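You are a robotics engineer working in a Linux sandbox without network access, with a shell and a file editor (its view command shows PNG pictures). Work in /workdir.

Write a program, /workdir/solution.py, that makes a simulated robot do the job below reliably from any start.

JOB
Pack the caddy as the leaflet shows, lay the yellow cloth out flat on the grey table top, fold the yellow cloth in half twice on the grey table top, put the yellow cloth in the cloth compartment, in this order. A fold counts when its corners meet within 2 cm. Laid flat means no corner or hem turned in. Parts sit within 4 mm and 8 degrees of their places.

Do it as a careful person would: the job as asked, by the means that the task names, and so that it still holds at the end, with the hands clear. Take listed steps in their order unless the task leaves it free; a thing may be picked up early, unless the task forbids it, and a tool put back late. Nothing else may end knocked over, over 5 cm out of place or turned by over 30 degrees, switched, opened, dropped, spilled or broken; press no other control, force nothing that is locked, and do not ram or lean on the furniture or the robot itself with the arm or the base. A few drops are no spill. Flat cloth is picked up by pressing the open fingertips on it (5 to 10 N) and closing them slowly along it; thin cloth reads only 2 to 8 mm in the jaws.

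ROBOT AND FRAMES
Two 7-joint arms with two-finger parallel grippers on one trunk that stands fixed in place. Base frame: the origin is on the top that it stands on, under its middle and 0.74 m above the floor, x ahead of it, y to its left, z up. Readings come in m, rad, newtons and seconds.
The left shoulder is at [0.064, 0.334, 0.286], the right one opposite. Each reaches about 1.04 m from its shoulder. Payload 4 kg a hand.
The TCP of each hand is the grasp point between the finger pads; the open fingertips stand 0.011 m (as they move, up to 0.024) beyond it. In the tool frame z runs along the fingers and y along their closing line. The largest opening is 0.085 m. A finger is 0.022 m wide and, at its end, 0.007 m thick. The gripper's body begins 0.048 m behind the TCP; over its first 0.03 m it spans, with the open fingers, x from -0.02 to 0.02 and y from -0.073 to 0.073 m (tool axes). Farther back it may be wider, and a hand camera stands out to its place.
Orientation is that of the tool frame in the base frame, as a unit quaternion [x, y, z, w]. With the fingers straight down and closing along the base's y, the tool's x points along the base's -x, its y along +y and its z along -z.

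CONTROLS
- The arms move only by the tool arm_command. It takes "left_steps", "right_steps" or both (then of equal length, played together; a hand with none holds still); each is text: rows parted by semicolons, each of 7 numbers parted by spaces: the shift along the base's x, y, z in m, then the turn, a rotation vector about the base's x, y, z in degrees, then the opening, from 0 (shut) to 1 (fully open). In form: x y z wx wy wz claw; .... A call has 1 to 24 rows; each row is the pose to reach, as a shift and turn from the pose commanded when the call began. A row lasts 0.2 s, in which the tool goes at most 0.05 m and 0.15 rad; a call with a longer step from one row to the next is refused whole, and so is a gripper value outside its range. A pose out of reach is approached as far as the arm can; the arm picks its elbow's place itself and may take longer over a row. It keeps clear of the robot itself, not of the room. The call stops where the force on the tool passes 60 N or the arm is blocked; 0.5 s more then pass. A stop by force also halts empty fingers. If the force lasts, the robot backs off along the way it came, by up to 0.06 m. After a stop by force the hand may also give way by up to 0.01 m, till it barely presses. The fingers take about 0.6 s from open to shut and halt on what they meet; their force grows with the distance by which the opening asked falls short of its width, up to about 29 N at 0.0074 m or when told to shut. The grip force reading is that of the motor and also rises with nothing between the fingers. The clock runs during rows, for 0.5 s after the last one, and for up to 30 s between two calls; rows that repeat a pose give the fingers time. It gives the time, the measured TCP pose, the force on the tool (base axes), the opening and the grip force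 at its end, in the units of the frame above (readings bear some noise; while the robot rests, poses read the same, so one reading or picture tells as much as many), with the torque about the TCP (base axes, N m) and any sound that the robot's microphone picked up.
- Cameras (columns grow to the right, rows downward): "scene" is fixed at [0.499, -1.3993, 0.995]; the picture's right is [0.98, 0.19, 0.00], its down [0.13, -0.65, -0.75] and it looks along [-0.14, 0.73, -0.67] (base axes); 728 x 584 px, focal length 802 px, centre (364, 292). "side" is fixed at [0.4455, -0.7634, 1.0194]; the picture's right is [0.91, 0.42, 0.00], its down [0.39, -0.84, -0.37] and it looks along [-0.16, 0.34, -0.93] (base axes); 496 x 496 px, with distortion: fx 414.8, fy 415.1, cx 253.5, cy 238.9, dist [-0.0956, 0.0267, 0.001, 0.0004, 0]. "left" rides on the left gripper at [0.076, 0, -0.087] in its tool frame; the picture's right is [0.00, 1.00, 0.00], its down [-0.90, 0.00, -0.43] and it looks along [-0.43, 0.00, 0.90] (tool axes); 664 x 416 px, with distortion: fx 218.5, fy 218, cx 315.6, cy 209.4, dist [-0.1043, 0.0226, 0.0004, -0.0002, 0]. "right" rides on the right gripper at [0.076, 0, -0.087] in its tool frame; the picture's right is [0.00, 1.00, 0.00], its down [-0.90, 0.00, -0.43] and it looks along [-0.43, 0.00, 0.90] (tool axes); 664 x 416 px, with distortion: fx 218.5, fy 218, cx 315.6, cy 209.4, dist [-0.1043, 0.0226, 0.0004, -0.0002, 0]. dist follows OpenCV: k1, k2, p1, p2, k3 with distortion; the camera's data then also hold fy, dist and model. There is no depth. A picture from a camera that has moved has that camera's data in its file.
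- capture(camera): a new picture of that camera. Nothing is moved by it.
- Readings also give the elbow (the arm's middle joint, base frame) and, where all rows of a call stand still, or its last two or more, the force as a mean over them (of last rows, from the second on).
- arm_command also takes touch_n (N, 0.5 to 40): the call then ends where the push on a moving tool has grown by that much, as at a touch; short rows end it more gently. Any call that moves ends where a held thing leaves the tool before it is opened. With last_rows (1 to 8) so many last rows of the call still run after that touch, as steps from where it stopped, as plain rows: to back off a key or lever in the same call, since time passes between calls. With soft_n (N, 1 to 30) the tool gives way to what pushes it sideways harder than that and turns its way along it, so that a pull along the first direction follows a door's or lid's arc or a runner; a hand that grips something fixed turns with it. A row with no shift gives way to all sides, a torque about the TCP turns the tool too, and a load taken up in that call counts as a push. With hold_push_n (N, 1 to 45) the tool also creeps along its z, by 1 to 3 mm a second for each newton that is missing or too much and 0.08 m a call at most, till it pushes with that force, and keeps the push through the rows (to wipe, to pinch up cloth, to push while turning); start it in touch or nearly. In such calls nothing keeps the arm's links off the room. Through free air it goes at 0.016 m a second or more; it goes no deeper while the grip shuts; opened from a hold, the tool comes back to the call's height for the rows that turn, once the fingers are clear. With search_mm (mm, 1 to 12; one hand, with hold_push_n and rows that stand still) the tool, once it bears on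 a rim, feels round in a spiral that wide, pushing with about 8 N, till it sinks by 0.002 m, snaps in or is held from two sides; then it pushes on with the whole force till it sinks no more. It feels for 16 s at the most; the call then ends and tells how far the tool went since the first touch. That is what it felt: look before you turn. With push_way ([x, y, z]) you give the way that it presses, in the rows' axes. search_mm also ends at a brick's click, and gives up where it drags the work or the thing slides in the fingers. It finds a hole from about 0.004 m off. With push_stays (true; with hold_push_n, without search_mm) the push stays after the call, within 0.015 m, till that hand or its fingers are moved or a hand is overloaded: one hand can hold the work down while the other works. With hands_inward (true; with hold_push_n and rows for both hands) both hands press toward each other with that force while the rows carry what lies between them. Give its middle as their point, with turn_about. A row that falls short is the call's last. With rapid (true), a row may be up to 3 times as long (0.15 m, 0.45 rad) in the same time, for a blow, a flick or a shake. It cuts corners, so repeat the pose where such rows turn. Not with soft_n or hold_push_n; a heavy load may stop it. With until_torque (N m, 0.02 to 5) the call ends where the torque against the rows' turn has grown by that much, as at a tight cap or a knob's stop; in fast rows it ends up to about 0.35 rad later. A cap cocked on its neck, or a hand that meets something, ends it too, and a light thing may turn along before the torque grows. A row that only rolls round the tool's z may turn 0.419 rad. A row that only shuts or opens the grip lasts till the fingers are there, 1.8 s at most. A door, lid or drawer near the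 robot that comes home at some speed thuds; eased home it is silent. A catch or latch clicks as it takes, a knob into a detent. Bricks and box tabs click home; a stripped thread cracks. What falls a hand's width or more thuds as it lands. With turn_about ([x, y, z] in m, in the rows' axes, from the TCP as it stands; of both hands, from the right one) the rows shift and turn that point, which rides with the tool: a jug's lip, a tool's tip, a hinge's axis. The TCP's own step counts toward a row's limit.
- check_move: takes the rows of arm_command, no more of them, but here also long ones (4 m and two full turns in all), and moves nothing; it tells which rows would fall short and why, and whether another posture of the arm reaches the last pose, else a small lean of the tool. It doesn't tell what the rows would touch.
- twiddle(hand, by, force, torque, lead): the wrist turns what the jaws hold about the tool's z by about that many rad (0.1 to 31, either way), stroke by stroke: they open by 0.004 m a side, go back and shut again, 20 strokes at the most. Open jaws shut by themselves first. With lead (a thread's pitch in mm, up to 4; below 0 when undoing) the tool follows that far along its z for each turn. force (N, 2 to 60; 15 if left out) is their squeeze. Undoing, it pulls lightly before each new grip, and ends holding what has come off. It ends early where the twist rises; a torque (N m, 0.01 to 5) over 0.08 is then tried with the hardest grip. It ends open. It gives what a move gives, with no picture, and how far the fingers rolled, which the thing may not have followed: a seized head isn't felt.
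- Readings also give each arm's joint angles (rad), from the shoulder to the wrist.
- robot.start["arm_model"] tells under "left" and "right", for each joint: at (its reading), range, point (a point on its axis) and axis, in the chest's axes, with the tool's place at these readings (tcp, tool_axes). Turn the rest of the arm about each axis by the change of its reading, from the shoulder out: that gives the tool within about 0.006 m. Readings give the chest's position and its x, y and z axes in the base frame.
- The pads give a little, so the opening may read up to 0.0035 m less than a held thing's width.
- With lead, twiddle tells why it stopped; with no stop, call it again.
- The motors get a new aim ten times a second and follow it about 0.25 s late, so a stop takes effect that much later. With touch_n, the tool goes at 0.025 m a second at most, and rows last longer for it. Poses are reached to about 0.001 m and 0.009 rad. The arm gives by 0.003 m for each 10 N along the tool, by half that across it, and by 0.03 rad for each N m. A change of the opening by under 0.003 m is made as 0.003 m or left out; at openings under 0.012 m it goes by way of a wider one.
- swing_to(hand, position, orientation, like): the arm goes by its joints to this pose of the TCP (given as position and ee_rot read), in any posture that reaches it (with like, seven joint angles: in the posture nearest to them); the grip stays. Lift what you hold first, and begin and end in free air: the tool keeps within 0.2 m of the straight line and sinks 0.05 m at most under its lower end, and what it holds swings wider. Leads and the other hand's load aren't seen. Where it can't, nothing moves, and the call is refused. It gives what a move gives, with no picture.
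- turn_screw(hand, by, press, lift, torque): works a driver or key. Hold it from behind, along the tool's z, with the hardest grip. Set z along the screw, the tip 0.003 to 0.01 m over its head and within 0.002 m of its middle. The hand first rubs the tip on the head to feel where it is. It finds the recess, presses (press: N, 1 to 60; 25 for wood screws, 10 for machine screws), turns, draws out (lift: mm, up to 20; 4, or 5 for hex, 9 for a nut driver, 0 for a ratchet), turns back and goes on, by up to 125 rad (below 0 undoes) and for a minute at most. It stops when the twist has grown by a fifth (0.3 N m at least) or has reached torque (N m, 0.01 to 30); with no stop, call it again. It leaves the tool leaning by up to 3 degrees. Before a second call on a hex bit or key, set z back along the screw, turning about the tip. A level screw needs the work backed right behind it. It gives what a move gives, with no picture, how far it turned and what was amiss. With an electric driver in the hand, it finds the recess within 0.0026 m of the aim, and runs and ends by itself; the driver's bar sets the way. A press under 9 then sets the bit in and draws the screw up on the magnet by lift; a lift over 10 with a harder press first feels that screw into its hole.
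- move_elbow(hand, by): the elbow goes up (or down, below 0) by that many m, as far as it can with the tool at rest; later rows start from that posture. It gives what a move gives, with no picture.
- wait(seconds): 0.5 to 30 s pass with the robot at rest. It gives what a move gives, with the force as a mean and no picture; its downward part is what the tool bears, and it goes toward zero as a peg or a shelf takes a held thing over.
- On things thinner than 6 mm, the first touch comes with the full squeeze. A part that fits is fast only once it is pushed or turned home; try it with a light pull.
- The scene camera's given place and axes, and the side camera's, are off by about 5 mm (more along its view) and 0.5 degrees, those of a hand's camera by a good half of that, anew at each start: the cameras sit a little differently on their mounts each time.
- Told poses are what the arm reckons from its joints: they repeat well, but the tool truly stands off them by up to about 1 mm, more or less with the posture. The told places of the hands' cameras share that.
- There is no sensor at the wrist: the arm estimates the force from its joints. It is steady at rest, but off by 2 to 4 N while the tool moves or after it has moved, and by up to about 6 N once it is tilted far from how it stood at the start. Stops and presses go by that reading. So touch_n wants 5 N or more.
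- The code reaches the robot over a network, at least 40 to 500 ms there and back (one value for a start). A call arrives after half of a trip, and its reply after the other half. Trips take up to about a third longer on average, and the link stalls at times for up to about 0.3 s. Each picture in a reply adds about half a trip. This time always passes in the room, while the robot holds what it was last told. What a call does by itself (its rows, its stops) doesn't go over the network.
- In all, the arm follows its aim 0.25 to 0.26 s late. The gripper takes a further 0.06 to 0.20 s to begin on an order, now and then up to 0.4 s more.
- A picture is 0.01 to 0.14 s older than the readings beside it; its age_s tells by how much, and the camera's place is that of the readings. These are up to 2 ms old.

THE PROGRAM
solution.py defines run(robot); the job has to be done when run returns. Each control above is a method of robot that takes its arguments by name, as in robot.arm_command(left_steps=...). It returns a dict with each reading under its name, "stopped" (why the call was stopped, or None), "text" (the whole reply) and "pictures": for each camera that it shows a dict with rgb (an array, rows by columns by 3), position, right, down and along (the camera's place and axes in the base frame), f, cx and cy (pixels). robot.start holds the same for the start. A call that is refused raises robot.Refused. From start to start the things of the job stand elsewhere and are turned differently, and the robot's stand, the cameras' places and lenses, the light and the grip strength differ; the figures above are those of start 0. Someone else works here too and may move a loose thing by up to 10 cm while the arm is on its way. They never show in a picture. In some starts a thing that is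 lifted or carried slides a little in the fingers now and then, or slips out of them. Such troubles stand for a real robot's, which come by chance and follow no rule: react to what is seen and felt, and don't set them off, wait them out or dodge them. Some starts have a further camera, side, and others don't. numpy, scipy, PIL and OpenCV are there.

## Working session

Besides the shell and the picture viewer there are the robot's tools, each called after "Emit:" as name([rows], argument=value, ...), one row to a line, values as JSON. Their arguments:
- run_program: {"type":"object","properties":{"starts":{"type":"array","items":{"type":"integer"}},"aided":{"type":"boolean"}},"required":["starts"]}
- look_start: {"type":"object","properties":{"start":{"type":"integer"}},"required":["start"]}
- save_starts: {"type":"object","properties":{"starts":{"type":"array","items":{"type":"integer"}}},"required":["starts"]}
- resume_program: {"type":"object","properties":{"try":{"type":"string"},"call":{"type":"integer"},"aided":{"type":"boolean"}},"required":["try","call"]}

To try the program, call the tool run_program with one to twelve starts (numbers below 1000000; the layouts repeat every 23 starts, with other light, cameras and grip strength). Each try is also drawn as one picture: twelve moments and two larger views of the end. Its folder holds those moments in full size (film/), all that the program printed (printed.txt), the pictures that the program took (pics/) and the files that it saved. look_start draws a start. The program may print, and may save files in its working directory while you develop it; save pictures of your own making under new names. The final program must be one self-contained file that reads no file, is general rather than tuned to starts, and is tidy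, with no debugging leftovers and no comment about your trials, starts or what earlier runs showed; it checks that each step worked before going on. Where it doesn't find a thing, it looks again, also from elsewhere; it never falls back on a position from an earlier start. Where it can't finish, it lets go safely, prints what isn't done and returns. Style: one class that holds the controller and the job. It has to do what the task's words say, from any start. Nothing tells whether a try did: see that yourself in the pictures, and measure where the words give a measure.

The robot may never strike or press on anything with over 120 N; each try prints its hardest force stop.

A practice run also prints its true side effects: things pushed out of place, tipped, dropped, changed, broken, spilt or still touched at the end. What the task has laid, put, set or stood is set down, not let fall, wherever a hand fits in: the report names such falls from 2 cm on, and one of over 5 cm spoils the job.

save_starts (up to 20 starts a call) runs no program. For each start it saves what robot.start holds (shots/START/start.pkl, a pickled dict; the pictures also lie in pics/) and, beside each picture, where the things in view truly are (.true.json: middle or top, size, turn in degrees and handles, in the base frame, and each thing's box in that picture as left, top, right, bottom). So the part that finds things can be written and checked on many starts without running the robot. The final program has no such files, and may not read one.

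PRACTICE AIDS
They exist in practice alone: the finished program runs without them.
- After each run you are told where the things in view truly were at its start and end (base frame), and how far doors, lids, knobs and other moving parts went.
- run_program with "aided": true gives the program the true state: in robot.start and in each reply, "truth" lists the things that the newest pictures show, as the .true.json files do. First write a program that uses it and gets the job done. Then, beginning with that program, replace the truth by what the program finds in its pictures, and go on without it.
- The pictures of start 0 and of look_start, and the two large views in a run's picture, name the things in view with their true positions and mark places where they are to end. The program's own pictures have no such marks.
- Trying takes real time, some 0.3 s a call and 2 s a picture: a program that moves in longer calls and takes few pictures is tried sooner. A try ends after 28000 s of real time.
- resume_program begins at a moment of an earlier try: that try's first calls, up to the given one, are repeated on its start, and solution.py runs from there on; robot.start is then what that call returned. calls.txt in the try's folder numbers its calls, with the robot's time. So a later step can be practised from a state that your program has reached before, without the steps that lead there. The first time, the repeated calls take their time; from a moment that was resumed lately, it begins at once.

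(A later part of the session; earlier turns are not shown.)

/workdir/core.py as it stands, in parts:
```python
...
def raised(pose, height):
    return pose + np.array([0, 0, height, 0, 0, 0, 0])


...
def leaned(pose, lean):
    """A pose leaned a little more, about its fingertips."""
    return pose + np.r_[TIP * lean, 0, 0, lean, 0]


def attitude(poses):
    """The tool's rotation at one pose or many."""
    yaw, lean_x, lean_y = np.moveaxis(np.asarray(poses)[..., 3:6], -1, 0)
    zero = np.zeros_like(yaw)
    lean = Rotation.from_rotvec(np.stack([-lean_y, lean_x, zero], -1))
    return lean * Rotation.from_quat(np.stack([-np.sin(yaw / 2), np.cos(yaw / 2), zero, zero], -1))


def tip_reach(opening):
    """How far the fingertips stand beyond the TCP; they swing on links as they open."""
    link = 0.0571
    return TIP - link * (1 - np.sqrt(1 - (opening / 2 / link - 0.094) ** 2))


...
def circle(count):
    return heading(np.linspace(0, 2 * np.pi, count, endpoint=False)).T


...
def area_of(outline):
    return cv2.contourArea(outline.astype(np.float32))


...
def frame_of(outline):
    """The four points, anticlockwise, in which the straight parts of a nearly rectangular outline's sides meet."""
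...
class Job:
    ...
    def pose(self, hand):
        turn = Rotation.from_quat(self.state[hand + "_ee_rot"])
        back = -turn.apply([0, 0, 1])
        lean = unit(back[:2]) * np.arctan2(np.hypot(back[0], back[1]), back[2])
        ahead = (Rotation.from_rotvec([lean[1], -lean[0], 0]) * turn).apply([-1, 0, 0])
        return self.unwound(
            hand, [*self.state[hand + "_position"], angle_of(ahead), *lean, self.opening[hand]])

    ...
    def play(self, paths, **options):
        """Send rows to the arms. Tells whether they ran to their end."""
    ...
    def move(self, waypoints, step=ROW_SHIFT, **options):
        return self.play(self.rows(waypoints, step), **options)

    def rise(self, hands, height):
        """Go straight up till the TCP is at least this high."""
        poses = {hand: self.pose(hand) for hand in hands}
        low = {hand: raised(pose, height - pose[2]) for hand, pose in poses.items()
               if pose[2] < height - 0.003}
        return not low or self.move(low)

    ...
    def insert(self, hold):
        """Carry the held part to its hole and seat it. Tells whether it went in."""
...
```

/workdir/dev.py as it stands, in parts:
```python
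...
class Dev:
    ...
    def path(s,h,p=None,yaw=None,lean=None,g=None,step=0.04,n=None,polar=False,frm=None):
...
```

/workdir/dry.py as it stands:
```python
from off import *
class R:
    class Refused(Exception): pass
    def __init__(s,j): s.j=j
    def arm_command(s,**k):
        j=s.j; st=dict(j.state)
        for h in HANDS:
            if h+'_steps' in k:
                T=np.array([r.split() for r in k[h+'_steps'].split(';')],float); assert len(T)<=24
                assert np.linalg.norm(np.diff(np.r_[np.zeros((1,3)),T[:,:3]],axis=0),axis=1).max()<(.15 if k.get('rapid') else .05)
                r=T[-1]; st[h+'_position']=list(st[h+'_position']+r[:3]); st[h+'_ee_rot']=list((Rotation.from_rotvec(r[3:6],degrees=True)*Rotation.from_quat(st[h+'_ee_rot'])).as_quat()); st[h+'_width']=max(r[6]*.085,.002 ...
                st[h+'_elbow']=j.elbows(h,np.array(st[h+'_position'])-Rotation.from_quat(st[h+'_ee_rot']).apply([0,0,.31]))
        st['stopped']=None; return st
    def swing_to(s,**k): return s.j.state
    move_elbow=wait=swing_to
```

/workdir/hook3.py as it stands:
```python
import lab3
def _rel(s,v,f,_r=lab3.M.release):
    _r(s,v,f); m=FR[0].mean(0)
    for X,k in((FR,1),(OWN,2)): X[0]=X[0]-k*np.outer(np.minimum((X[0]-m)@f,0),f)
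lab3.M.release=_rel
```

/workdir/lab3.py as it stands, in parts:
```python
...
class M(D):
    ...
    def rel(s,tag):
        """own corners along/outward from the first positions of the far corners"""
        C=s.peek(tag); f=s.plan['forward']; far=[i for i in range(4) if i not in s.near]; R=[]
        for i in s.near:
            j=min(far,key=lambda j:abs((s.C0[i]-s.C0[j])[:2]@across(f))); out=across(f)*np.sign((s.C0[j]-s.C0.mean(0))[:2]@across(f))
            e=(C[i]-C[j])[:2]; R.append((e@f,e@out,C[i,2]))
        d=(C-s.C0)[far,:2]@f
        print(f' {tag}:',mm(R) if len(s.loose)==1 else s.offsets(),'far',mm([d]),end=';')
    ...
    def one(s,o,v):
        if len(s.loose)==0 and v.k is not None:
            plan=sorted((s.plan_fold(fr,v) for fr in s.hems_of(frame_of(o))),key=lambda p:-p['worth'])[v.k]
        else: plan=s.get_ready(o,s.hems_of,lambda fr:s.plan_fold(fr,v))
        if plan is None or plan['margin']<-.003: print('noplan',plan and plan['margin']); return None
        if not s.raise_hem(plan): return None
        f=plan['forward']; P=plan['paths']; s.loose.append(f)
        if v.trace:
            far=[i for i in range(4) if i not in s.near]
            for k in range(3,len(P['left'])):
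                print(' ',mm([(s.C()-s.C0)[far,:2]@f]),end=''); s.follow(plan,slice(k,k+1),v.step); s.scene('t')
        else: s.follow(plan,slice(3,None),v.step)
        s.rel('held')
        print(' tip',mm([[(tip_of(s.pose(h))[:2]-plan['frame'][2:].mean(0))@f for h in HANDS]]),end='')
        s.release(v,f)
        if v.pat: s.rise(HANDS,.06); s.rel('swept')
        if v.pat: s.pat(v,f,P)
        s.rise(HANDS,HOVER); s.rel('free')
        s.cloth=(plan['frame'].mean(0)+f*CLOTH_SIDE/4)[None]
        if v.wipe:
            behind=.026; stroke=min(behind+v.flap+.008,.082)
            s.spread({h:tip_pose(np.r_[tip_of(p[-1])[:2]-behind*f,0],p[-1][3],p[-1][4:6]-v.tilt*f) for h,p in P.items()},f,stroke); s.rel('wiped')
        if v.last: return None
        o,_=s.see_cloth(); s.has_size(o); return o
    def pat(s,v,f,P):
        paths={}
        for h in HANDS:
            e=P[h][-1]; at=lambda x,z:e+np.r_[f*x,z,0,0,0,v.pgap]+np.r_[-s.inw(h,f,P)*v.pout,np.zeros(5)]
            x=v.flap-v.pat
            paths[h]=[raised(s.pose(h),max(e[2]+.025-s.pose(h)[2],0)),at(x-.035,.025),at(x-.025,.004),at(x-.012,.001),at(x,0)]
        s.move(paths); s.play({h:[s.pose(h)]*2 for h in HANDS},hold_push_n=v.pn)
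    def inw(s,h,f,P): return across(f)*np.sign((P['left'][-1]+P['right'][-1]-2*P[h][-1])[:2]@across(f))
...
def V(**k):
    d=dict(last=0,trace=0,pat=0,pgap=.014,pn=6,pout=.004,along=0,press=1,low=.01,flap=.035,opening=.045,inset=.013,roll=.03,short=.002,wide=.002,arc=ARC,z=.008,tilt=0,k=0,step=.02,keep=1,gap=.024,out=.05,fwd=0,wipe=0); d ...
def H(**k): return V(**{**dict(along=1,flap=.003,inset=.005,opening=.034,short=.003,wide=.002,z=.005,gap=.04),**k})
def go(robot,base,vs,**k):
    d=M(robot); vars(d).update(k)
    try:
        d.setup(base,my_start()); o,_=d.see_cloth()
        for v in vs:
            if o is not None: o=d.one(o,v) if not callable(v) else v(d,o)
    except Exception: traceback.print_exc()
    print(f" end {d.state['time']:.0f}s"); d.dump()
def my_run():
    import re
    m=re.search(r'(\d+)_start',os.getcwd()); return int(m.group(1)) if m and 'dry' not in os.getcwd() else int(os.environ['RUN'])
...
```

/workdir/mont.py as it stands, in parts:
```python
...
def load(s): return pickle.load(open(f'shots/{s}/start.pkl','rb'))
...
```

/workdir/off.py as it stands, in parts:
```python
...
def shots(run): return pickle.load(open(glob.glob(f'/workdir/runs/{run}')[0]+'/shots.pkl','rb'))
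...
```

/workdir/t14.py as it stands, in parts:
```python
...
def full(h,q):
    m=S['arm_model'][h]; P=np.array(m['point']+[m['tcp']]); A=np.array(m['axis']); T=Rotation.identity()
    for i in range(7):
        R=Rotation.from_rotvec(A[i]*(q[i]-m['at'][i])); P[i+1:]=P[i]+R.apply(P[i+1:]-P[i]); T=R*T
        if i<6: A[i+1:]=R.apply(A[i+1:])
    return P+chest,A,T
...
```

Emit:
resume_program(try="063_start47", call=91, aided=true)

```text
start 47: the program ran to its end; ended at 255 s after 22 calls; force stops 0; side effects: none; picture: runs/069_start47/film.png
truly, at the start (base frame, m): optics caddy middle [0.478, -0.413, 0.014], turned -44.0 degrees; air blower middle [0.458, -0.642, 0.049], turned -95.0 degrees; lens cleaner bottle middle [0.391, -0.681, 0.044], turned -72.0 degrees; swab tube middle [0.394, -0.546, 0.04], turned 126.0 degrees; lens brush middle [0.202, -0.426, 0.037], turned -111.0 degrees; magnifying loupe middle [0.222, -0.365, 0.022], turned 23.0 degrees; blue cover glass pot middle [0.315, -0.522, 0.018], turned 127.0 degrees; orange cover glass pot middle [0.558, -0.744, 0.018], turned -14.0 degrees; yellow cloth middle [0.204, -0.168, 0.019], its own corners [[0.109, -0.147, 0.001], [0.204, -0.171, 0.001], [0.333, -0.166, 0.001], [0.2, -0.229, 0.001]], 21% lying open; grey table top top [0.354, -0.212, 0.0], turned -45.0 degrees; cloth compartment top [0.433, -0.37, 0.006], turned -44.0 degrees; leaflet middle [0.634, -0.201, 0.133], turned -47.0 degrees
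truly, at the end (base frame, m): optics caddy middle [0.478, -0.413, 0.014], turned -44.0 degrees; air blower middle [0.458, -0.642, 0.049], turned -95.0 degrees; lens cleaner bottle middle [0.391, -0.681, 0.044], turned -72.0 degrees; swab tube middle [0.394, -0.546, 0.04], turned 126.0 degrees; lens brush middle [0.202, -0.426, 0.037], turned -111.0 degrees; magnifying loupe middle [0.222, -0.365, 0.022], turned 23.0 degrees; blue cover glass pot middle [0.315, -0.522, 0.018], turned 127.0 degrees; orange cover glass pot middle [0.558, -0.744, 0.018], turned -14.0 degrees; yellow cloth middle [0.239, -0.076, 0.003], its own corners [[0.093, -0.118, 0.008], [0.101, -0.085, 0.009], [0.369, -0.114, 0.003], [0.362, -0.157, 0.001]], 45% lying open; grey table top top [0.354, -0.212, 0.0], turned -45.0 degrees; cloth compartment top [0.433, -0.37, 0.006], turned -44.0 degrees; leaflet middle [0.634, -0.201, 0.133], turned -47.0 degrees

f1[3]227s m12 p 0.1 0.0 w20,20 lying 0.00 z 56,56 held: -41,-5,10 -42,-3,8 far -1,-6; tip -48,-45 swept: -34,-2,9 -43,-2,3 far 26,10; free: -34,-2,9 -44,-1,3 far 26,10; end 255s
```

Emit:
resume_program(try="063_start47", call=91, aided=true)

```text
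start 47: the program ran to its end; ended at 263 s after 24 calls; force stops 0; side effects: none; picture: runs/070_start47/film.png
truly, at the start (base frame, m): optics caddy middle [0.478, -0.413, 0.014], turned -44.0 degrees; air blower middle [0.458, -0.642, 0.049], turned -95.0 degrees; lens cleaner bottle middle [0.391, -0.681, 0.044], turned -72.0 degrees; swab tube middle [0.394, -0.546, 0.04], turned 126.0 degrees; lens brush middle [0.202, -0.426, 0.037], turned -111.0 degrees; magnifying loupe middle [0.222, -0.365, 0.022], turned 23.0 degrees; blue cover glass pot middle [0.315, -0.522, 0.018], turned 127.0 degrees; orange cover glass pot middle [0.558, -0.744, 0.018], turned -14.0 degrees; yellow cloth middle [0.204, -0.168, 0.019], its own corners [[0.109, -0.147, 0.001], [0.204, -0.171, 0.001], [0.333, -0.166, 0.001], [0.2, -0.229, 0.001]], 21% lying open; grey table top top [0.354, -0.212, 0.0], turned -45.0 degrees; cloth compartment top [0.433, -0.37, 0.006], turned -44.0 degrees; leaflet middle [0.634, -0.201, 0.133], turned -47.0 degrees
truly, at the end (base frame, m): optics caddy middle [0.478, -0.413, 0.014], turned -44.0 degrees; air blower middle [0.458, -0.642, 0.049], turned -95.0 degrees; lens cleaner bottle middle [0.391, -0.681, 0.044], turned -72.0 degrees; swab tube middle [0.394, -0.546, 0.04], turned 126.0 degrees; lens brush middle [0.202, -0.426, 0.037], turned -111.0 degrees; magnifying loupe middle [0.222, -0.365, 0.022], turned 23.0 degrees; blue cover glass pot middle [0.315, -0.522, 0.018], turned 127.0 degrees; orange cover glass pot middle [0.558, -0.744, 0.018], turned -14.0 degrees; yellow cloth middle [0.268, 0.102, 0.004], its own corners [[0.143, 0.19, 0.016], [0.153, 0.2, 0.001], [0.422, 0.13, 0.001], [0.408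, 0.128, 0.017]], 47% lying open; grey table top top [0.354, -0.212, 0.0], turned -45.0 degrees; cloth compartment top [0.433, -0.37, 0.006], turned -44.0 degrees; leaflet middle [0.634, -0.201, 0.133], turned -47.0 degrees

f1[3]227s m24 p 0.2 0.0 w23,104 lying 0.00 z 48,55 held: -61,3,7 -56,-7,6 far 9,-1; tip -50,-44 swept: -56,11,9 -39,-13,11 far 25,-3; free: -12,8,16 -5,-13,17 far 26,0; end 263s
```

Emit:
resume_program(try="063_start47", call=91, aided=true)

```text
start 47: the program ran to its end; ended at 250 s after 13 calls; force stops 0; side effects: none; picture: runs/071_start47/film.png
truly, at the start (base frame, m): optics caddy middle [0.478, -0.413, 0.014], turned -44.0 degrees; air blower middle [0.458, -0.642, 0.049], turned -95.0 degrees; lens cleaner bottle middle [0.391, -0.681, 0.044], turned -72.0 degrees; swab tube middle [0.394, -0.546, 0.04], turned 126.0 degrees; lens brush middle [0.202, -0.426, 0.037], turned -111.0 degrees; magnifying loupe middle [0.222, -0.365, 0.022], turned 23.0 degrees; blue cover glass pot middle [0.315, -0.522, 0.018], turned 127.0 degrees; orange cover glass pot middle [0.558, -0.744, 0.018], turned -14.0 degrees; yellow cloth middle [0.204, -0.168, 0.019], its own corners [[0.109, -0.147, 0.001], [0.204, -0.171, 0.001], [0.333, -0.166, 0.001], [0.2, -0.229, 0.001]], 21% lying open; grey table top top [0.354, -0.212, 0.0], turned -45.0 degrees; cloth compartment top [0.433, -0.37, 0.006], turned -44.0 degrees; leaflet middle [0.634, -0.201, 0.133], turned -47.0 degrees
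truly, at the end (base frame, m): optics caddy middle [0.478, -0.413, 0.014], turned -44.0 degrees; air blower middle [0.458, -0.642, 0.049], turned -95.0 degrees; lens cleaner bottle middle [0.391, -0.681, 0.044], turned -72.0 degrees; swab tube middle [0.394, -0.546, 0.04], turned 126.0 degrees; lens brush middle [0.202, -0.426, 0.037], turned -111.0 degrees; magnifying loupe middle [0.222, -0.365, 0.022], turned 23.0 degrees; blue cover glass pot middle [0.315, -0.522, 0.018], turned 127.0 degrees; orange cover glass pot middle [0.558, -0.744, 0.018], turned -14.0 degrees; yellow cloth middle [0.257, 0.015, 0.002], its own corners [[0.095, -0.094, 0.01], [0.141, 0.176, 0.001], [0.422, 0.13, 0.001], [0.361, -0.145, 0.001]], 96% lying open; grey table top top [0.354, -0.212, 0.0], turned -45.0 degrees; cloth compartment top [0.433, -0.37, 0.006], turned -44.0 degrees; leaflet middle [0.634, -0.201, 0.133], turned -47.0 degrees

f1[3]227s m15 p 0.3 0.0 MISS end 250s
```

```bash
cd /workdir && python3 - <<'E'
p='lab3.py'; t=open(p).read()
a=t.index("        if v.wipe:"); b=t.index("        if v.last")
t=t[:a]+"""        if v.wipe: s.wipe(v,f,P); s.rise(HANDS,HOVER); s.rel('wiped')
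"""+t[b:]
t=t.replace("s.rise(HANDS,HOVER); s.rel('free')","s.rise(HANDS,.045 if v.wipe else HOVER); s.rel('free')")
t=t.replace("""    def pat(s,v,f,P):
""","""    def wipe(s,v,f,P):
        st={h:leaned(P[h][-1]+np.r_[-v.behind*f-s.inw(h,f,P)*v.pout,-v.z-.004*(len(s.loose)-1),0,0,0,0],-v.lean*f) for h in HANDS}
        s.move({h:[raised(p,.03),raised(p,.006)] for h,p in st.items()},.03); s.play({h:[s.pose(h)]*2 for h in HANDS},hold_push_n=6)
        stroke=v.behind+v.flap+v.past; op=np.linspace(0,stroke,2+int(stroke/.008)); paths={}
        for h in HANDS:
            p=s.pose(h); R=attitude(p); y=R.apply([0,1,0]); y*=np.sign(y[:2]@f)
            Q=np.tile(p,(len(op),1)); Q[:,:3]+=np.outer(op/2,y)-np.outer(tip_reach(op)-tip_reach(0),R.apply(UP)); Q[:,6]=op
            if v.press2:
                L=np.array([leaned(Q[-1],k*(v.lean+.02)*f) for k in(.33,.66,1,1)]); L[:,2]-=np.array([.33,.66,1,1])*v.lean*stroke/2*.8; Q=np.r_[Q,L]
            paths[h]=Q
        s.play(paths,hold_push_n=6)
    def pat(s,v,f,P):
""")
t=t.replace("d=dict(last=0,","d=dict(behind=.026,lean=.07,past=-.005,press2=1,last=0,")
t+='''def W(**k): return V(**{**dict(out=.03,wipe=1,z=.009,short=-.003,pout=.004),**k})
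'''
open(p,'w').write(t)
E
cat > solution.py <<'E'
import sys; sys.path.insert(0,'/workdir')
from lab3 import *
VS={72:[W(last=1)],73:[W(k=1,last=1)],74:[W(flap=.05,opening=.06,k=0,last=1)]}
def run(robot): go(robot,'063_start47',VS[my_run()],PICS=False)
E
for r in 72 73 74; do RUN=$r HOOK=/workdir/hook3.py python3 dryrun.py 47 -10 .25 .02; done
```

```text
f1[3]0s m12 p 0.1 0.0 w20,20 lying 0.00 z 50,50 held: -281,0,50 -281,0,50 far 0,0; tip -32,-32 free: 0,0,50 0,0,50 far 0,0; wiped: 0,0,50 0,0,50 far 0,0; end 0s

f1[3]0s m14 p 0.3 0.0 w20,20 lying 0.00 z 50,50 held: -281,0,50 -281,0,50 far 0,0; tip -32,-32 free: 0,0,50 0,0,50 far 0,0; wiped: 0,0,50 0,0,50 far 0,0; end 0s

f1[3]0s m7 p 0.0 0.0 w20,20 lying 0.00 z 50,50 held: -281,0,50 -281,0,50 far 0,0; tip -47,-47 free: 0,0,50 0,0,50 far 0,0; wiped: 0,0,50 0,0,50 far 0,0; end 0s
```

Emit:
resume_program(try="063_start47", call=91, aided=true)

```text
start 47: the program ran to its end; ended at 257 s after 23 calls; force stops 0; side effects: none; picture: runs/072_start47/film.png
truly, at the start (base frame, m): optics caddy middle [0.478, -0.413, 0.014], turned -44.0 degrees; air blower middle [0.458, -0.642, 0.049], turned -95.0 degrees; lens cleaner bottle middle [0.391, -0.681, 0.044], turned -72.0 degrees; swab tube middle [0.394, -0.546, 0.04], turned 126.0 degrees; lens brush middle [0.202, -0.426, 0.037], turned -111.0 degrees; magnifying loupe middle [0.222, -0.365, 0.022], turned 23.0 degrees; blue cover glass pot middle [0.315, -0.522, 0.018], turned 127.0 degrees; orange cover glass pot middle [0.558, -0.744, 0.018], turned -14.0 degrees; yellow cloth middle [0.204, -0.168, 0.019], its own corners [[0.109, -0.147, 0.001], [0.204, -0.171, 0.001], [0.333, -0.166, 0.001], [0.2, -0.229, 0.001]],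 21% lying open; grey table top top [0.354, -0.212, 0.0], turned -45.0 degrees; cloth compartment top [0.433, -0.37, 0.006], turned -44.0 degrees; leaflet middle [0.634, -0.201, 0.133], turned -47.0 degrees
truly, at the end (base frame, m): optics caddy middle [0.478, -0.413, 0.014], turned -44.0 degrees; air blower middle [0.458, -0.642, 0.049], turned -95.0 degrees; lens cleaner bottle middle [0.391, -0.681, 0.044], turned -72.0 degrees; swab tube middle [0.394, -0.546, 0.04], turned 126.0 degrees; lens brush middle [0.202, -0.426, 0.037], turned -111.0 degrees; magnifying loupe middle [0.222, -0.365, 0.022], turned 23.0 degrees; blue cover glass pot middle [0.315, -0.522, 0.018], turned 127.0 degrees; orange cover glass pot middle [0.558, -0.744, 0.018], turned -14.0 degrees; yellow cloth middle [0.243, -0.054, 0.003], its own corners [[0.095, -0.099, 0.004], [0.099, -0.086, 0.016], [0.366, -0.145, 0.007], [0.368, -0.14, 0.001]], 51% lying open; grey table top top [0.354, -0.212, 0.0], turned -45.0 degrees; cloth compartment top [0.433, -0.37, 0.006], turned -44.0 degrees; leaflet middle [0.634, -0.201, 0.133], turned -47.0 degrees

f1[3]227s m8 p 0.1 0.0 w20,20 lying 0.02 z 64,64 held: -32,-8,8 -28,-2,8 far 5,-5; tip -32,-30 free: -24,-8,17 -6,-1,18 far 5,-5; wiped: -14,-1,16 5,-1,7 far 7,-7; end 256s
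```

Emit:
resume_program(try="063_start47", call=91, aided=true)

```text
start 47: the program ran to its end; ended at 254 s after 20 calls; force stops 0; side effects: none; picture: runs/073_start47/film.png
truly, at the start (base frame, m): optics caddy middle [0.478, -0.413, 0.014], turned -44.0 degrees; air blower middle [0.458, -0.642, 0.049], turned -95.0 degrees; lens cleaner bottle middle [0.391, -0.681, 0.044], turned -72.0 degrees; swab tube middle [0.394, -0.546, 0.04], turned 126.0 degrees; lens brush middle [0.202, -0.426, 0.037], turned -111.0 degrees; magnifying loupe middle [0.222, -0.365, 0.022], turned 23.0 degrees; blue cover glass pot middle [0.315, -0.522, 0.018], turned 127.0 degrees; orange cover glass pot middle [0.558, -0.744, 0.018], turned -14.0 degrees; yellow cloth middle [0.204, -0.168, 0.019], its own corners [[0.109, -0.147, 0.001], [0.204, -0.171, 0.001], [0.333, -0.166, 0.001], [0.2, -0.229, 0.001]], 21% lying open; grey table top top [0.354, -0.212, 0.0], turned -45.0 degrees; cloth compartment top [0.433, -0.37, 0.006], turned -44.0 degrees; leaflet middle [0.634, -0.201, 0.133], turned -47.0 degrees
truly, at the end (base frame, m): optics caddy middle [0.478, -0.413, 0.014], turned -44.0 degrees; air blower middle [0.458, -0.642, 0.049], turned -95.0 degrees; lens cleaner bottle middle [0.391, -0.681, 0.044], turned -72.0 degrees; swab tube middle [0.394, -0.546, 0.04], turned 126.0 degrees; lens brush middle [0.202, -0.426, 0.037], turned -111.0 degrees; magnifying loupe middle [0.222, -0.365, 0.022], turned 23.0 degrees; blue cover glass pot middle [0.315, -0.522, 0.018], turned 127.0 degrees; orange cover glass pot middle [0.558, -0.744, 0.018], turned -14.0 degrees; yellow cloth middle [0.183, 0.031, 0.003], its own corners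 [[0.094, -0.091, 0.003], [0.146, 0.182, 0.001], [0.132, 0.178, 0.01], [0.107, -0.102, 0.012]], 51% lying open; grey table top top [0.354, -0.212, 0.0], turned -45.0 degrees; cloth compartment top [0.433, -0.37, 0.006], turned -44.0 degrees

f1[3]227s m5 p 0.0 0.2 w20,20 lying 0.00 z 65,67 held: -35,-2,11 -37,8,11 far 2,2; tip -32,-33 free: -34,-2,6 -34,8,18 far 2,2; wiped: 13,-6,10 -15,9,12 far 0,-4; end 253s
```

Emit:
resume_program(try="063_start47", call=91, aided=true)

```text
start 47: the program ran to its end; ended at 258 s after 22 calls; force stops 0; side effects: none; picture: runs/074_start47/film.png
truly, at the start (base frame, m): optics caddy middle [0.478, -0.413, 0.014], turned -44.0 degrees; air blower middle [0.458, -0.642, 0.049], turned -95.0 degrees; lens cleaner bottle middle [0.391, -0.681, 0.044], turned -72.0 degrees; swab tube middle [0.394, -0.546, 0.04], turned 126.0 degrees; lens brush middle [0.202, -0.426, 0.037], turned -111.0 degrees; magnifying loupe middle [0.222, -0.365, 0.022], turned 23.0 degrees; blue cover glass pot middle [0.315, -0.522, 0.018], turned 127.0 degrees; orange cover glass pot middle [0.558, -0.744, 0.018], turned -14.0 degrees; yellow cloth middle [0.204, -0.168, 0.019], its own corners [[0.109, -0.147, 0.001], [0.204, -0.171, 0.001], [0.333, -0.166, 0.001], [0.2, -0.229, 0.001]], 21% lying open; grey table top top [0.354, -0.212, 0.0], turned -45.0 degrees; cloth compartment top [0.433, -0.37, 0.006], turned -44.0 degrees; leaflet middle [0.634, -0.201, 0.133], turned -47.0 degrees
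truly, at the end (base frame, m): optics caddy middle [0.478, -0.413, 0.014], turned -44.0 degrees; air blower middle [0.458, -0.642, 0.049], turned -95.0 degrees; lens cleaner bottle middle [0.391, -0.681, 0.044], turned -72.0 degrees; swab tube middle [0.394, -0.546, 0.04], turned 126.0 degrees; lens brush middle [0.202, -0.426, 0.037], turned -111.0 degrees; magnifying loupe middle [0.222, -0.365, 0.022], turned 23.0 degrees; blue cover glass pot middle [0.315, -0.522, 0.018], turned 127.0 degrees; orange cover glass pot middle [0.558, -0.744, 0.018], turned -14.0 degrees; yellow cloth middle [0.246, -0.057, 0.003], its own corners [[0.096, -0.092, 0.006], [0.097, -0.089, 0.015], [0.361, -0.157, 0.008], [0.37, -0.142, 0.001]], 50% lying open; grey table top top [0.354, -0.212, 0.0], turned -45.0 degrees; cloth compartment top [0.433, -0.37, 0.006], turned -44.0 degrees; leaflet middle [0.634, -0.201, 0.133], turned -47.0 degrees

f1[3]227s m12 p 0.1 0.0 w20,92 lying 0.00 z 55,54 held: -44,-4,8 -44,-2,9 far -2,-4; tip -49,-46 free: -46,0,15 -53,1,10 far -2,-4; wiped: -3,0,15 16,-6,8 far 0,-6; end 258s
```

```bash
cd /workdir && cat > t37.py <<'E'
import pickle,sys,cv2,numpy as np
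from core import *
S=pickle.load(open('runs/073_start47/shots.pkl','rb'))
s=[x for x in S if 'outline' in x][0]; o=s['outline']; C=np.array([t for t in s['truth'] if t['name']=='yellow cloth'][0]['own_corners']); fr=frame_of(o)
im=np.full((760,760,3),255,np.uint8); m=fr.mean(0); px=lambda p:np.int32((np.asarray(p)[...,:2]-m)*[2000,-2000]+380)
cv2.polylines(im,[px(o)],True,(0,160,200),1); cv2.polylines(im,[px(fr)],True,(255,0,0),1)
for c in C: cv2.circle(im,tuple(px(c)),3,(0,0,255),-1); print(c,np.round(1000*(fr[np.linalg.norm(fr-c[:2],axis=1).argmin()]-c[:2])))
cv2.imwrite('v/b.png',im)
E
python3 t37.py; grep -a -v cap runs/073_start47/log.txt | cut -c1-110 | sed -n 4,26p; python3 t30.py 1 700 073/47:S0
```

```text
[ 0.094 -0.092  0.007] [ 2. -5.]
[0.141 0.176 0.001] [ 2. -1.]
[0.422 0.13  0.001] [ 2. -3.]
[ 0.36  -0.146  0.001] [ 7. -0.]
[4]  t=232 rt=6 r n=18 p=[0.3575, -0.1311, 0.1105] F=[1.6, -0.9, 0.3] w=0.0445 g=0.1 q=[0.3, 0.5, -0.4, 2.0, 0
[5]  t=233 rt=2 l n=4 p=[0.4097, 0.1205, 0.0269] F=[-2.1, -0.2, -1.1] w=0.0452 g=0.0 q=[0.7, 0.7, 0.0, 1.9, 0.
[5]  t=233 rt=2 r n=4 p=[0.3571, -0.1318, 0.0252] F=[1.0, -0.5, 1.7] w=0.0445 g=0.1 q=[0.4, 0.6, -0.3, 2.1, 0.
[6]  t=234 rt=3 l n=2 p=[0.4113, 0.1209, 0.0233] F=[-1.9, -0.1, 6.5] w=0.046 g=2.1 q=[0.7, 0.7, 0.0, 1.9, 0.2,
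[6]  t=234 rt=3 r n=2 p=[0.3572, -0.1317, 0.0225] F=[0.5, -0.6, 3.5] w=0.0445 g=0.8 q=[0.4, 0.7, -0.3, 2.1, 0.
[7]  t=238 rt=11 l n=12 p=[0.3903, 0.1247, 0.0261] F=[1.0, 0.0, 8.6] w=0.002 g=20.5 q=[0.7, 0.7, 0.1, 1.9, 0.2
[7]  t=238 rt=11 r n=12 p=[0.3366, -0.1266, 0.0252] F=[2.1, -1.0, 7.3] w=0.002 g=33.5 q=[0.4, 0.6, -0.3, 2.2, 
[8]  t=239 rt=4 l n=2 p=[0.3884, 0.1258, 0.0263] F=[0.2, 0.5, 2.8] w=0.002 g=20.3 q=[0.7, 0.7, 0.0, 1.9, 0.2, 
[8]  t=239 rt=4 r n=2 p=[0.335, -0.1277, 0.0252] F=[-0.1, -0.8, 1.9] w=0.002 g=33.9 q=[0.4, 0.6, -0.3, 2.2, 0.
[9]  t=240 rt=6 l n=5 p=[0.3433, 0.1323, 0.0893] F=[-1.2, 1.2, -1.9] w=0.002 g=20.3 q=[0.8, 0.5, 0.0, 2.1, 0.2
[9]  t=240 rt=6 r n=5 p=[0.2936, -0.12, 0.0885] F=[0.9, -1.5, -0.9] w=0.002 g=33.1 q=[0.5, 0.4, -0.3, 2.2, 0.3
[12]  t=244 rt=13 l n=13 p=[0.1729, 0.1615, 0.0347] F=[-1.1, -0.9, -1.0] w=0.002 g=20.8 q=[1.2, 0.5, 0.0, 2.5,
[12]  t=244 rt=13 r n=13 p=[0.1297, -0.0918, 0.0331] F=[0.3, -0.9, 1.7] w=0.002 g=34.2 q=[1.2, 0.5, -0.1, 2.5,
[14]  t=246 rt=7 l n=7 p=[0.1597, 0.1576, 0.0642] F=[-1.7, 1.1, -1.6] w=0.0241 g=0.0 q=[1.2, 0.4, 0.0, 2.5, 0.
[14]  t=246 rt=7 r n=7 p=[0.1179, -0.0891, 0.0632] F=[1.2, 0.7, 0.2] w=0.0241 g=0.1 q=[1.1, 0.4, -0.2, 2.5, 0.
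[16]  t=248 rt=2 l n=3 p=[0.2011, 0.1615, 0.031] F=[-1.3, 0.3, 0.3] w=0.0 g=26.9 q=[1.0, 0.6, -0.0, 2.4, 0.2, 
[16]  t=248 rt=2 r n=3 p=[0.156, -0.1017, 0.0287] F=[1.1, -0.4, 1.5] w=0.0 g=27.2 q=[0.9, 0.6, -0.2, 2.5, 0.4,
[17]  t=249 rt=3 l n=2 p=[0.2006, 0.1624, 0.0271] F=[-1.1, 0.6, 0.7] w=0.0 g=26.6 q=[1.0, 0.6, 0.0, 2.4, 0.2, 
[17]  t=249 rt=3 r n=2 p=[0.1565, -0.1011, 0.0272] F=[1.4, -0.4, 1.6] w=0.0 g=27.5 q=[0.9, 0.6, -0.2, 2.5, 0.4
[18]  t=252 rt=12 l n=13 p=[0.1701, 0.1688, 0.0225] F=[-2.0, -1.2, 4.7] w=0.0564 g=1.5 q=[1.3, 0.6, 0.1, 2.5, 
[18]  t=252 rt=12 r n=13 p=[0.1262, -0.0953, 0.0215] F=[0.9, -1.3, 3.2] w=0.056 g=0.0 q=[1.3, 0.6, -0.0, 2.5, 
[19]  t=253 rt=3 l n=2 p=[0.1702, 0.1695, 0.109] F=[-1.5, -0.5, 1.2] w=0.056 g=0.1 q=[1.0, 0.2, -0.2, 2.4, 0.3
[19]  t=253 rt=3 r n=2 p=[0.1259, -0.0954, 0.1101] F=[1.7, -2.7, 0.7] w=0.056 g=0.0 q=[1.1, 0.2, -0.3, 2.4, 0.
```

View /workdir/v/b.png

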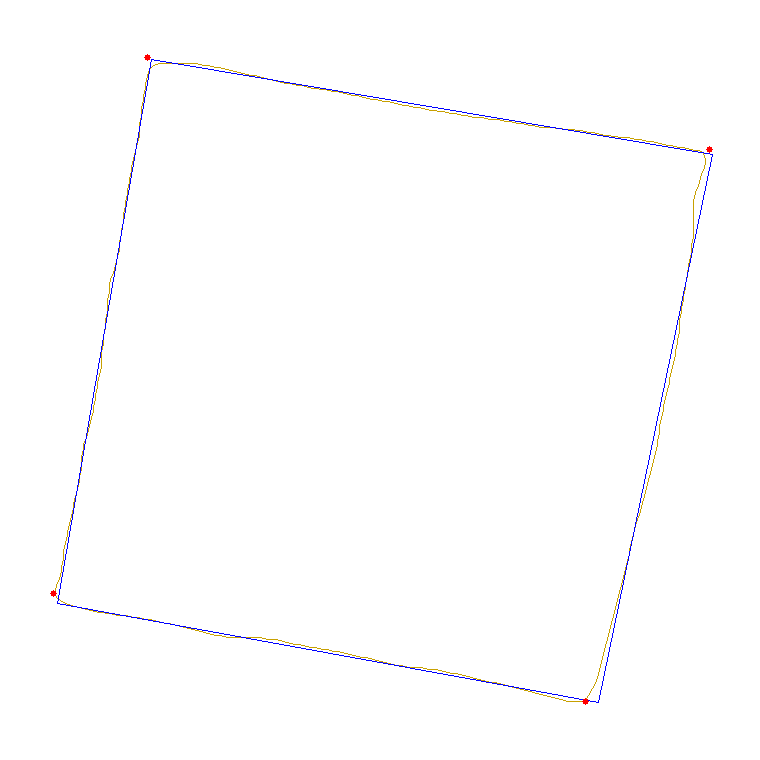

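```bash
cd /workdir && grep -n -A22 'def views_round' src/*.py | cut -d- -f3- | cut -c1-160; tail -22 runs/063_start40/log.txt | cut -c1-150; for d in runs/063_*; do echo "== ${d: -2} $(grep -av '^f[12]\|^U\|^flat\|^ [abcd]\[' $d/printed.txt | tr '\n' '/' | cut -c1-420)"; done
```

```text
src/f_pack.py:12:    def views_round(self, spot, height):
        """Pictures of a spot from one side after another."""
        for turn in (225, 135, 45, 315, 180, 90):
            poses = [self.viewpoint("right", spot, height + lift, np.radians(turn)) for lift in (0, 0.03, 0.06, 0.1)]
            pose = next((pose for pose in poses if self.margin({"right": pose[None]}) > 0.02), None)
            if pose is not None and self.travel({"right": pose}):
                yield self.look()

    def survey(self):
        """Find the caddy, the leaflet and the parts, and learn how the right camera sits."""
        self.rise(HANDS, LOOK_HEIGHT)
        self.travel({hand: self.home(hand) for hand in HANDS})
        views = []
        for view in self.lookouts():
            views.append(view)
            if self.caddy is None:
                self.caddy = self.find_caddy(view)
            if self.caddy is not None and len(views) > 1 and self.find_leaflet(views):
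                break
        else:
            raise Unfinished("the caddy and the leaflet were not found")
        for view in views[::-1]:
            self.note_parts(view)
[66]  t=191 rt=10 l n=9 p=[0.3916, 0.0968, 0.0557] F=[-2.0, 0.2, -1.2] w=0.002 g=12.0 q=[0.5, 0.5, -0.1, 2.3, -0.2, 0.0, 0.4] ev=0.34 
[66]  t=191 rt=10 r n=9 p=[0.2585, -0.0479, 0.054] F=[-1.1, 1.9, 1.6] w=0.002 g=18.2 q=[0.7, 0.6, -0.3, 2.2, 0.4, 0.5, 0.8] ev=0.03 
[67] move_ t=192 rt=3 l n=1 p=[0.3917, 0.0971, 0.0562] F=[-1.7, 0.3, -0.9] w=0.002 g=12.3 q=[0.5, 0.5, -0.1, 2.3, -0.2, 0.0, 0.4] ev=0.34 
[68]  t=193 rt=4 l n=1 p=[0.4047, 0.0849, 0.0446] F=[-1.7, -0.7, -1.4] w=0.002 g=11.9 q=[0.4, 0.6, -0.2, 2.3, -0.2, -0.1, 0.4] ev=0.36 
[68]  t=193 rt=4 r n=1 p=[0.2713, -0.0609, 0.0422] F=[-1.1, 0.5, 1.4] w=0.002 g=18.4 q=[0.7, 0.6, -0.3, 2.2, 0.4, 0.4, 0.8] ev=0.04 
[69] move_ t=194 rt=4 l n=1 p=[0.4045, 0.085, 0.0446] F=[-1.7, -0.6, -1.7] w=0.002 g=12.3 q=[0.4, 0.6, -0.2, 2.3, -0.2, -0.1, 0.4] ev=0.36 
[70] move_ t=195 rt=3 l n=1 p=[0.4045, 0.085, 0.0446] F=[-1.7, -0.7, -1.6] w=0.002 g=12.0 q=[0.4, 0.6, -0.2, 2.3, -0.2, -0.1, 0.4] ev=0.36 
[71]  t=198 rt=6 l n=8 p=[0.4199, 0.0953, 0.0319] F=[-1.8, -1.1, 0.0] w=0.04 g=0.0 q=[0.4, 0.6, -0.2, 2.3, -0.2, -0.1, 0.4] ev=0.38 
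[71]  t=198 rt=6 r n=8 p=[0.2566, -0.0712, 0.0373] F=[-0.9, 0.4, 1.7] w=0.04 g=0.2 q=[0.7, 0.6, -0.3, 2.2, 0.4, 0.4, 0.8] ev=0.04 
[72]  t=199 rt=3 l n=2 p=[0.4197, 0.0956, 0.1102] F=[-1.1, 0.5, -1.8] w=0.04 g=0.3 q=[0.4, 0.4, -0.1, 2.2, -0.2, 0.2, 0.4] ev=0.34 
[72]  t=199 rt=3 r n=2 p=[0.2564, -0.0706, 0.1107] F=[-2.0, 0.0, 2.4] w=0.04 g=0.2 q=[0.6, 0.4, -0.4, 2.2, 0.3, 0.6, 0.9] ev=-0.03 
[73]  t=201 rt=3 l n=9 p=[0.2995, 0.1662, 0.3603] F=[-0.7, 0.1, -1.8] w=0.04 g=0.1 q=[0.5, -0.1, -0.1, 1.7, -0.0, 1.5, 0.9] ev=0.27 
[74]  t=207 rt=6 r n=24 p=[0.2091, 0.0111, 0.3395] F=[-1.1, 1.0, 0.4] w=0.0828 g=0.0 q=[1.1, 0.2, -0.1, 1.6, 0.0, 1.4, -2.0] ev=-0.13 
[75] cap 9 right S3 ([[0.054, 0.083, 0.003], [0.277, -0.071, 0.001], [0.441, 0.091, 0.001], [0.239, 0.289, 0.004]], 0.92)
[76]  t=212 rt=4 r n=19 p=[0.4572, -0.0108, 0.3408] F=[-0.7, 0.5, 1.2] w=0.0828 g=0.0 q=[0.6, 0.5, -0.2, 1.1, 0.1, 1.5, 0.0] ev=0.00 
[77] cap 10 right S3 ([[0.054, 0.083, 0.003], [0.277, -0.071, 0.001], [0.441, 0.091, 0.001], [0.239, 0.289, 0.004]], 0.92)
[78]  t=217 rt=6 r n=21 p=[0.0099, 0.1386, 0.3696] F=[-1.2, 0.3, 1.5] w=0.0828 g=0.1 q=[1.4, 0.4, -0.5, 1.2, 0.2, 1.6, -1.1] ev=-0.05 
[79] cap 11 right S3 ([[0.054, 0.083, 0.003], [0.277, -0.071, 0.001], [0.441, 0.091, 0.001], [0.239, 0.289, 0.004]], 0.92)
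[80]  t=219 rt=1 l n=1 p=[0.2995, 0.1661, 0.3599] F=[-0.7, 0.0, -1.6] w=0.04 g=0.1 q=[0.5, -0.0, -0.1, 1.7, -0.0, 1.5, 0.9] ev=0.27 
[80]  t=219 rt=1 r n=1 p=[0.0104, 0.1383, 0.3696] F=[-1.3, 0.4, 1.4] w=0.0828 g=0.0 q=[1.4, 0.4, -0.5, 1.2, 0.2, 1.6, -1.1] ev=-0.05 
[81]  t=223 rt=5 l n=17 p=[0.2994, 0.1662, 0.3597] F=[-0.5, -0.2, -0.1] w=0.04 g=0.0 q=[0.4, -0.0, -0.1, 1.7, -0.0, 1.5, 0.9] ev=0.27 
[81]  t=223 rt=5 r n=17 p=[0.3465, -0.374, 0.3597] F=[-0.5, 1.4, 0.4] w=0.0832 g=0.1 q=[0.4, -0.1, 0.5, 1.8, 0.0, 1.5, -0.9] ev=-0.22 
== 38 V 2  18a 26A 57A 89g25> 89g25P19 93g18P13 96g16X8 97g14s 97g14F 82A 95g31> 94g30s 96g14X7 97g14s 98g9s 98g5/  File "/workdir/lab2.py", line 86, in start/    try: d.run()/         ~~~~~^^/  File "/workdir/core.py", line 2082, in run/    steps[0][1]()/    ~~~~~~~~~~~^^/  File "/workdir/lab2.py", line 82, in put_cloth_away/    while s.loose and o is not None: o=s.unfold(o)/                                       ~~~~~~~~
== 39 V 0  24a 40A 44a 52A 56A 57A 74A 95g13> 93g19P18 96g10s 96g9X8 97g10F 80A 99g7/ 50A 51A 43a 44A 45A 83ANot done: lay out, fold and stow the cloth (time cap)./ end 893s/
== 40 V 1  19a 29A 35ANot done: lay out, fold and stow the cloth (the cloth was not found)./ end 223s/
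== 41 V 2  21a 29A 58A 84A 97g5/ 24a 26a 38A 31A 70A 84A 88g29> 88g28s 89g22s 89g25sNot done: lay out, fold and stow the cloth (time cap)./ end 901s/
== 42 V 0  22a 26A 42A 38A 72A 73A 71A 88A 92g22s 94g12P15 95g12P11 95g12s 96g10s 96g11A 97g9> 96g14P20 97g10P8 97g10s 97g11A 98g14s 99g10s 99g9/ 98g11> 98g10s 98g8/ end 906s/
== 43 V 1  24a 26a 40A 56A 90g39> 93g23s 95g8X10 97g4/ 30a 39A 52A 53A 54a 52A 69A 66A 66ANot done: lay out, fold and stow the cloth (time cap)./ end 894s/
== 44 V 2  22A 22a 35A 51A 85A 93g29> 91g44s 93g32s 93g32s 93g32F 78A 97g9> 97g9s 97g7s 97g6/ 97g9P12 98g4/ 38A! 54A 96g15> 95g15X12 97g11sNot done: lay out, fold and stow the cloth (time cap)./ end 909s/
== 45 V 0  19a 31A 46A 77A 91g18> 92g19s 93g16X20 96g7/ 57A 57A 92g14> 92g14P21 96g13s 96g8/ 92g13> 92g13P23 95g11X8 96g8s 96g6P8 98g5/ end 900s/
== 46 V 1  20a 48A 50A 91g29> 89g37s 89g35F 76A 98g10> 90g25X27 98g8s 97g11A 98g6/ 53A 57A 33a 31A 40a 44A 78A 93g41> 85ANot done: lay out, fold and stow the cloth (time cap)./ end 890s/
== 47 V 2  21A 47A 95g9> 94g12X11 97g7s 97g7/ 86A 96g13> 94g17s 95g14P12 98g12s 98g9/ 96g9> 96g9P7 97g8s 98g5/ 57A 79A 77A 94g52> 92g52s 93g50sNot done: lay out, fold and stow the cloth (time cap)./ end 905s/
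== 48 V 0  22a 40A 79A 94g13> 92g16P29 91g15X16 89g16X23 94g10P18 97g7X8 98g4/ 57A 43A 38a 42A 72A 82A 83A 84A 82A 83A 77ANot done: lay out, fold and stow the cloth (time cap)./ end 892s/
== 49 V 1  23A 59A 91g29> 92g30s 93g17s 93g17F 83A 97g9s 97g5/ 45A 53A 95g19> 95g19s 98g11s 98g10A 98g13s 98g13F 81A 36aNot done: lay out, fold and stow the cloth (time cap)./ end 968s/
```

```bash
cd /workdir && python3 - <<'E'
import pickle
from core import *
for st in (48,47,43,42,41,39):
    S=pickle.load(open(f'runs/063_start{st}/shots.pkl','rb'))
    print(st,' '.join(f"{s['tag']}:{area_of(s['outline'])/.285**2*100:.0f}" for s in S if 'outline' in s))
E
cat t30.py
```

```text
48 S0:22 S1:40 S2:79 S3:94 S4:92 S5:91 S6:89 S7:94 S8:97 S9:98 S10:49 S11:57 S12:57 S13:43 S14:38 S15:42 S16:72 S17:82 S18:83 S19:84 S20:82 S21:83 S22:77
47 S0:21 S1:47 S2:95 S3:94 S4:97 S5:97 S6:96 S7:49 S8:86 S9:86 S10:96 S11:94 S12:95 S13:98 S14:98 S15:97 S16:50 S17:96 S18:96 S19:96 S20:97 S21:98 S22:96 S23:50 S24:57 S25:57 S26:79 S27:77 S28:94 S29:92 S30:93
43 S0:24 S1:26 S2:40 S3:56 S4:90 S5:93 S6:95 S7:97 S8:95 S9:50 S10:50 S11:48 S12:25 S13:26 S14:26 S15:31 S16:30 S17:39 S18:52 S19:53 S20:54 S21:52 S22:69 S23:66 S24:66
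42 S0:22 S1:26 S2:42 S3:38 S4:72 S5:73 S6:71 S7:88 S8:92 S9:94 S10:95 S11:95 S12:96 S13:96 S14:97 S15:96 S16:97 S17:97 S18:97 S19:98 S20:99 S21:99 S22:98 S23:49 S24:98 S25:98 S26:98 S27:98
41 S0:21 S1:29 S2:58 S3:84 S4:97 S5:92 S6:94 S7:94 S8:95 S9:97 S10:93 S11:49 S12:50 S13:26 S14:23 S15:24 S16:26 S17:38 S18:31 S19:70 S20:84 S21:88 S22:88 S23:89 S24:89
39 S0:24 S1:40 S2:44 S3:52 S4:56 S5:57 S6:74 S7:95 S8:93 S9:96 S10:96 S11:97 S12:80 S13:99 S14:96 S15:51 S16:50 S17:50 S18:51 S19:43 S20:44 S21:45 S22:83
"""t30.py cols size run/start:tag,tag ... : rectified top views of the cloth"""
import sys,pickle,cv2,numpy as np
from core import *
cols,size=int(sys.argv[1]),int(sys.argv[2]); T=[]
def proj(p,P):
    P=P-p['position']; z=P@p['along']; x=(P@p['right'])/z; y=(P@p['down'])/z
    k1,k2,p1,p2,k3=p.get('dist',[0]*5); r=x*x+y*y; g=1+k1*r+k2*r*r
    return p['cx']+p['f']*x*g,p['cy']+p.get('fy',p['f'])*y*g
for a in sys.argv[3:]:
    r,tags=a.split(':'); S=pickle.load(open('runs/'+r.replace('/','_start')+'/shots.pkl','rb'))
    for t in tags.split(','):
        s=[s for s in S if s['tag']==t][-1]; c=[t for t in s['truth'] if t['name']=='yellow cloth'][0]; C=np.array(c['own_corners'])
        m=np.array(c['centre'][:2]); e=C[1,:2]-C[0,:2]; e=unit(e); u=np.linspace(-.17,.17,size)
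        G=m+u[None,:,None]*e-u[:,None,None]*across(e); U,V=proj(s['pic'],level(G,.002))
        im=cv2.remap(np.ascontiguousarray(s['pic']['rgb']),U.astype(np.float32),V.astype(np.float32),cv2.INTER_CUBIC)
        for k,q in enumerate(C):
            x=int(((q[:2]-m)@e+.17)/.34*size); y=int((.17-(q[:2]-m)@across(e))/.34*size); cv2.circle(im,(x,y),2,(255,0,0),-1); cv2.putText(im,f'{q[2]*1000:.0f}',(x+3,y+12 if y<size/2 else y-5),0,.4,(0,0,255),1)
        cv2.putText(im,r+' '+t,(3,12),0,.42,(255,0,0),1); T.append(im)
while len(T)%cols: T.append(T[0]*0)
cv2.imwrite('v/a.png',np.vstack([np.hstack(T[i:i+cols]) for i in range(0,len(T),cols)])[...,::-1])
```

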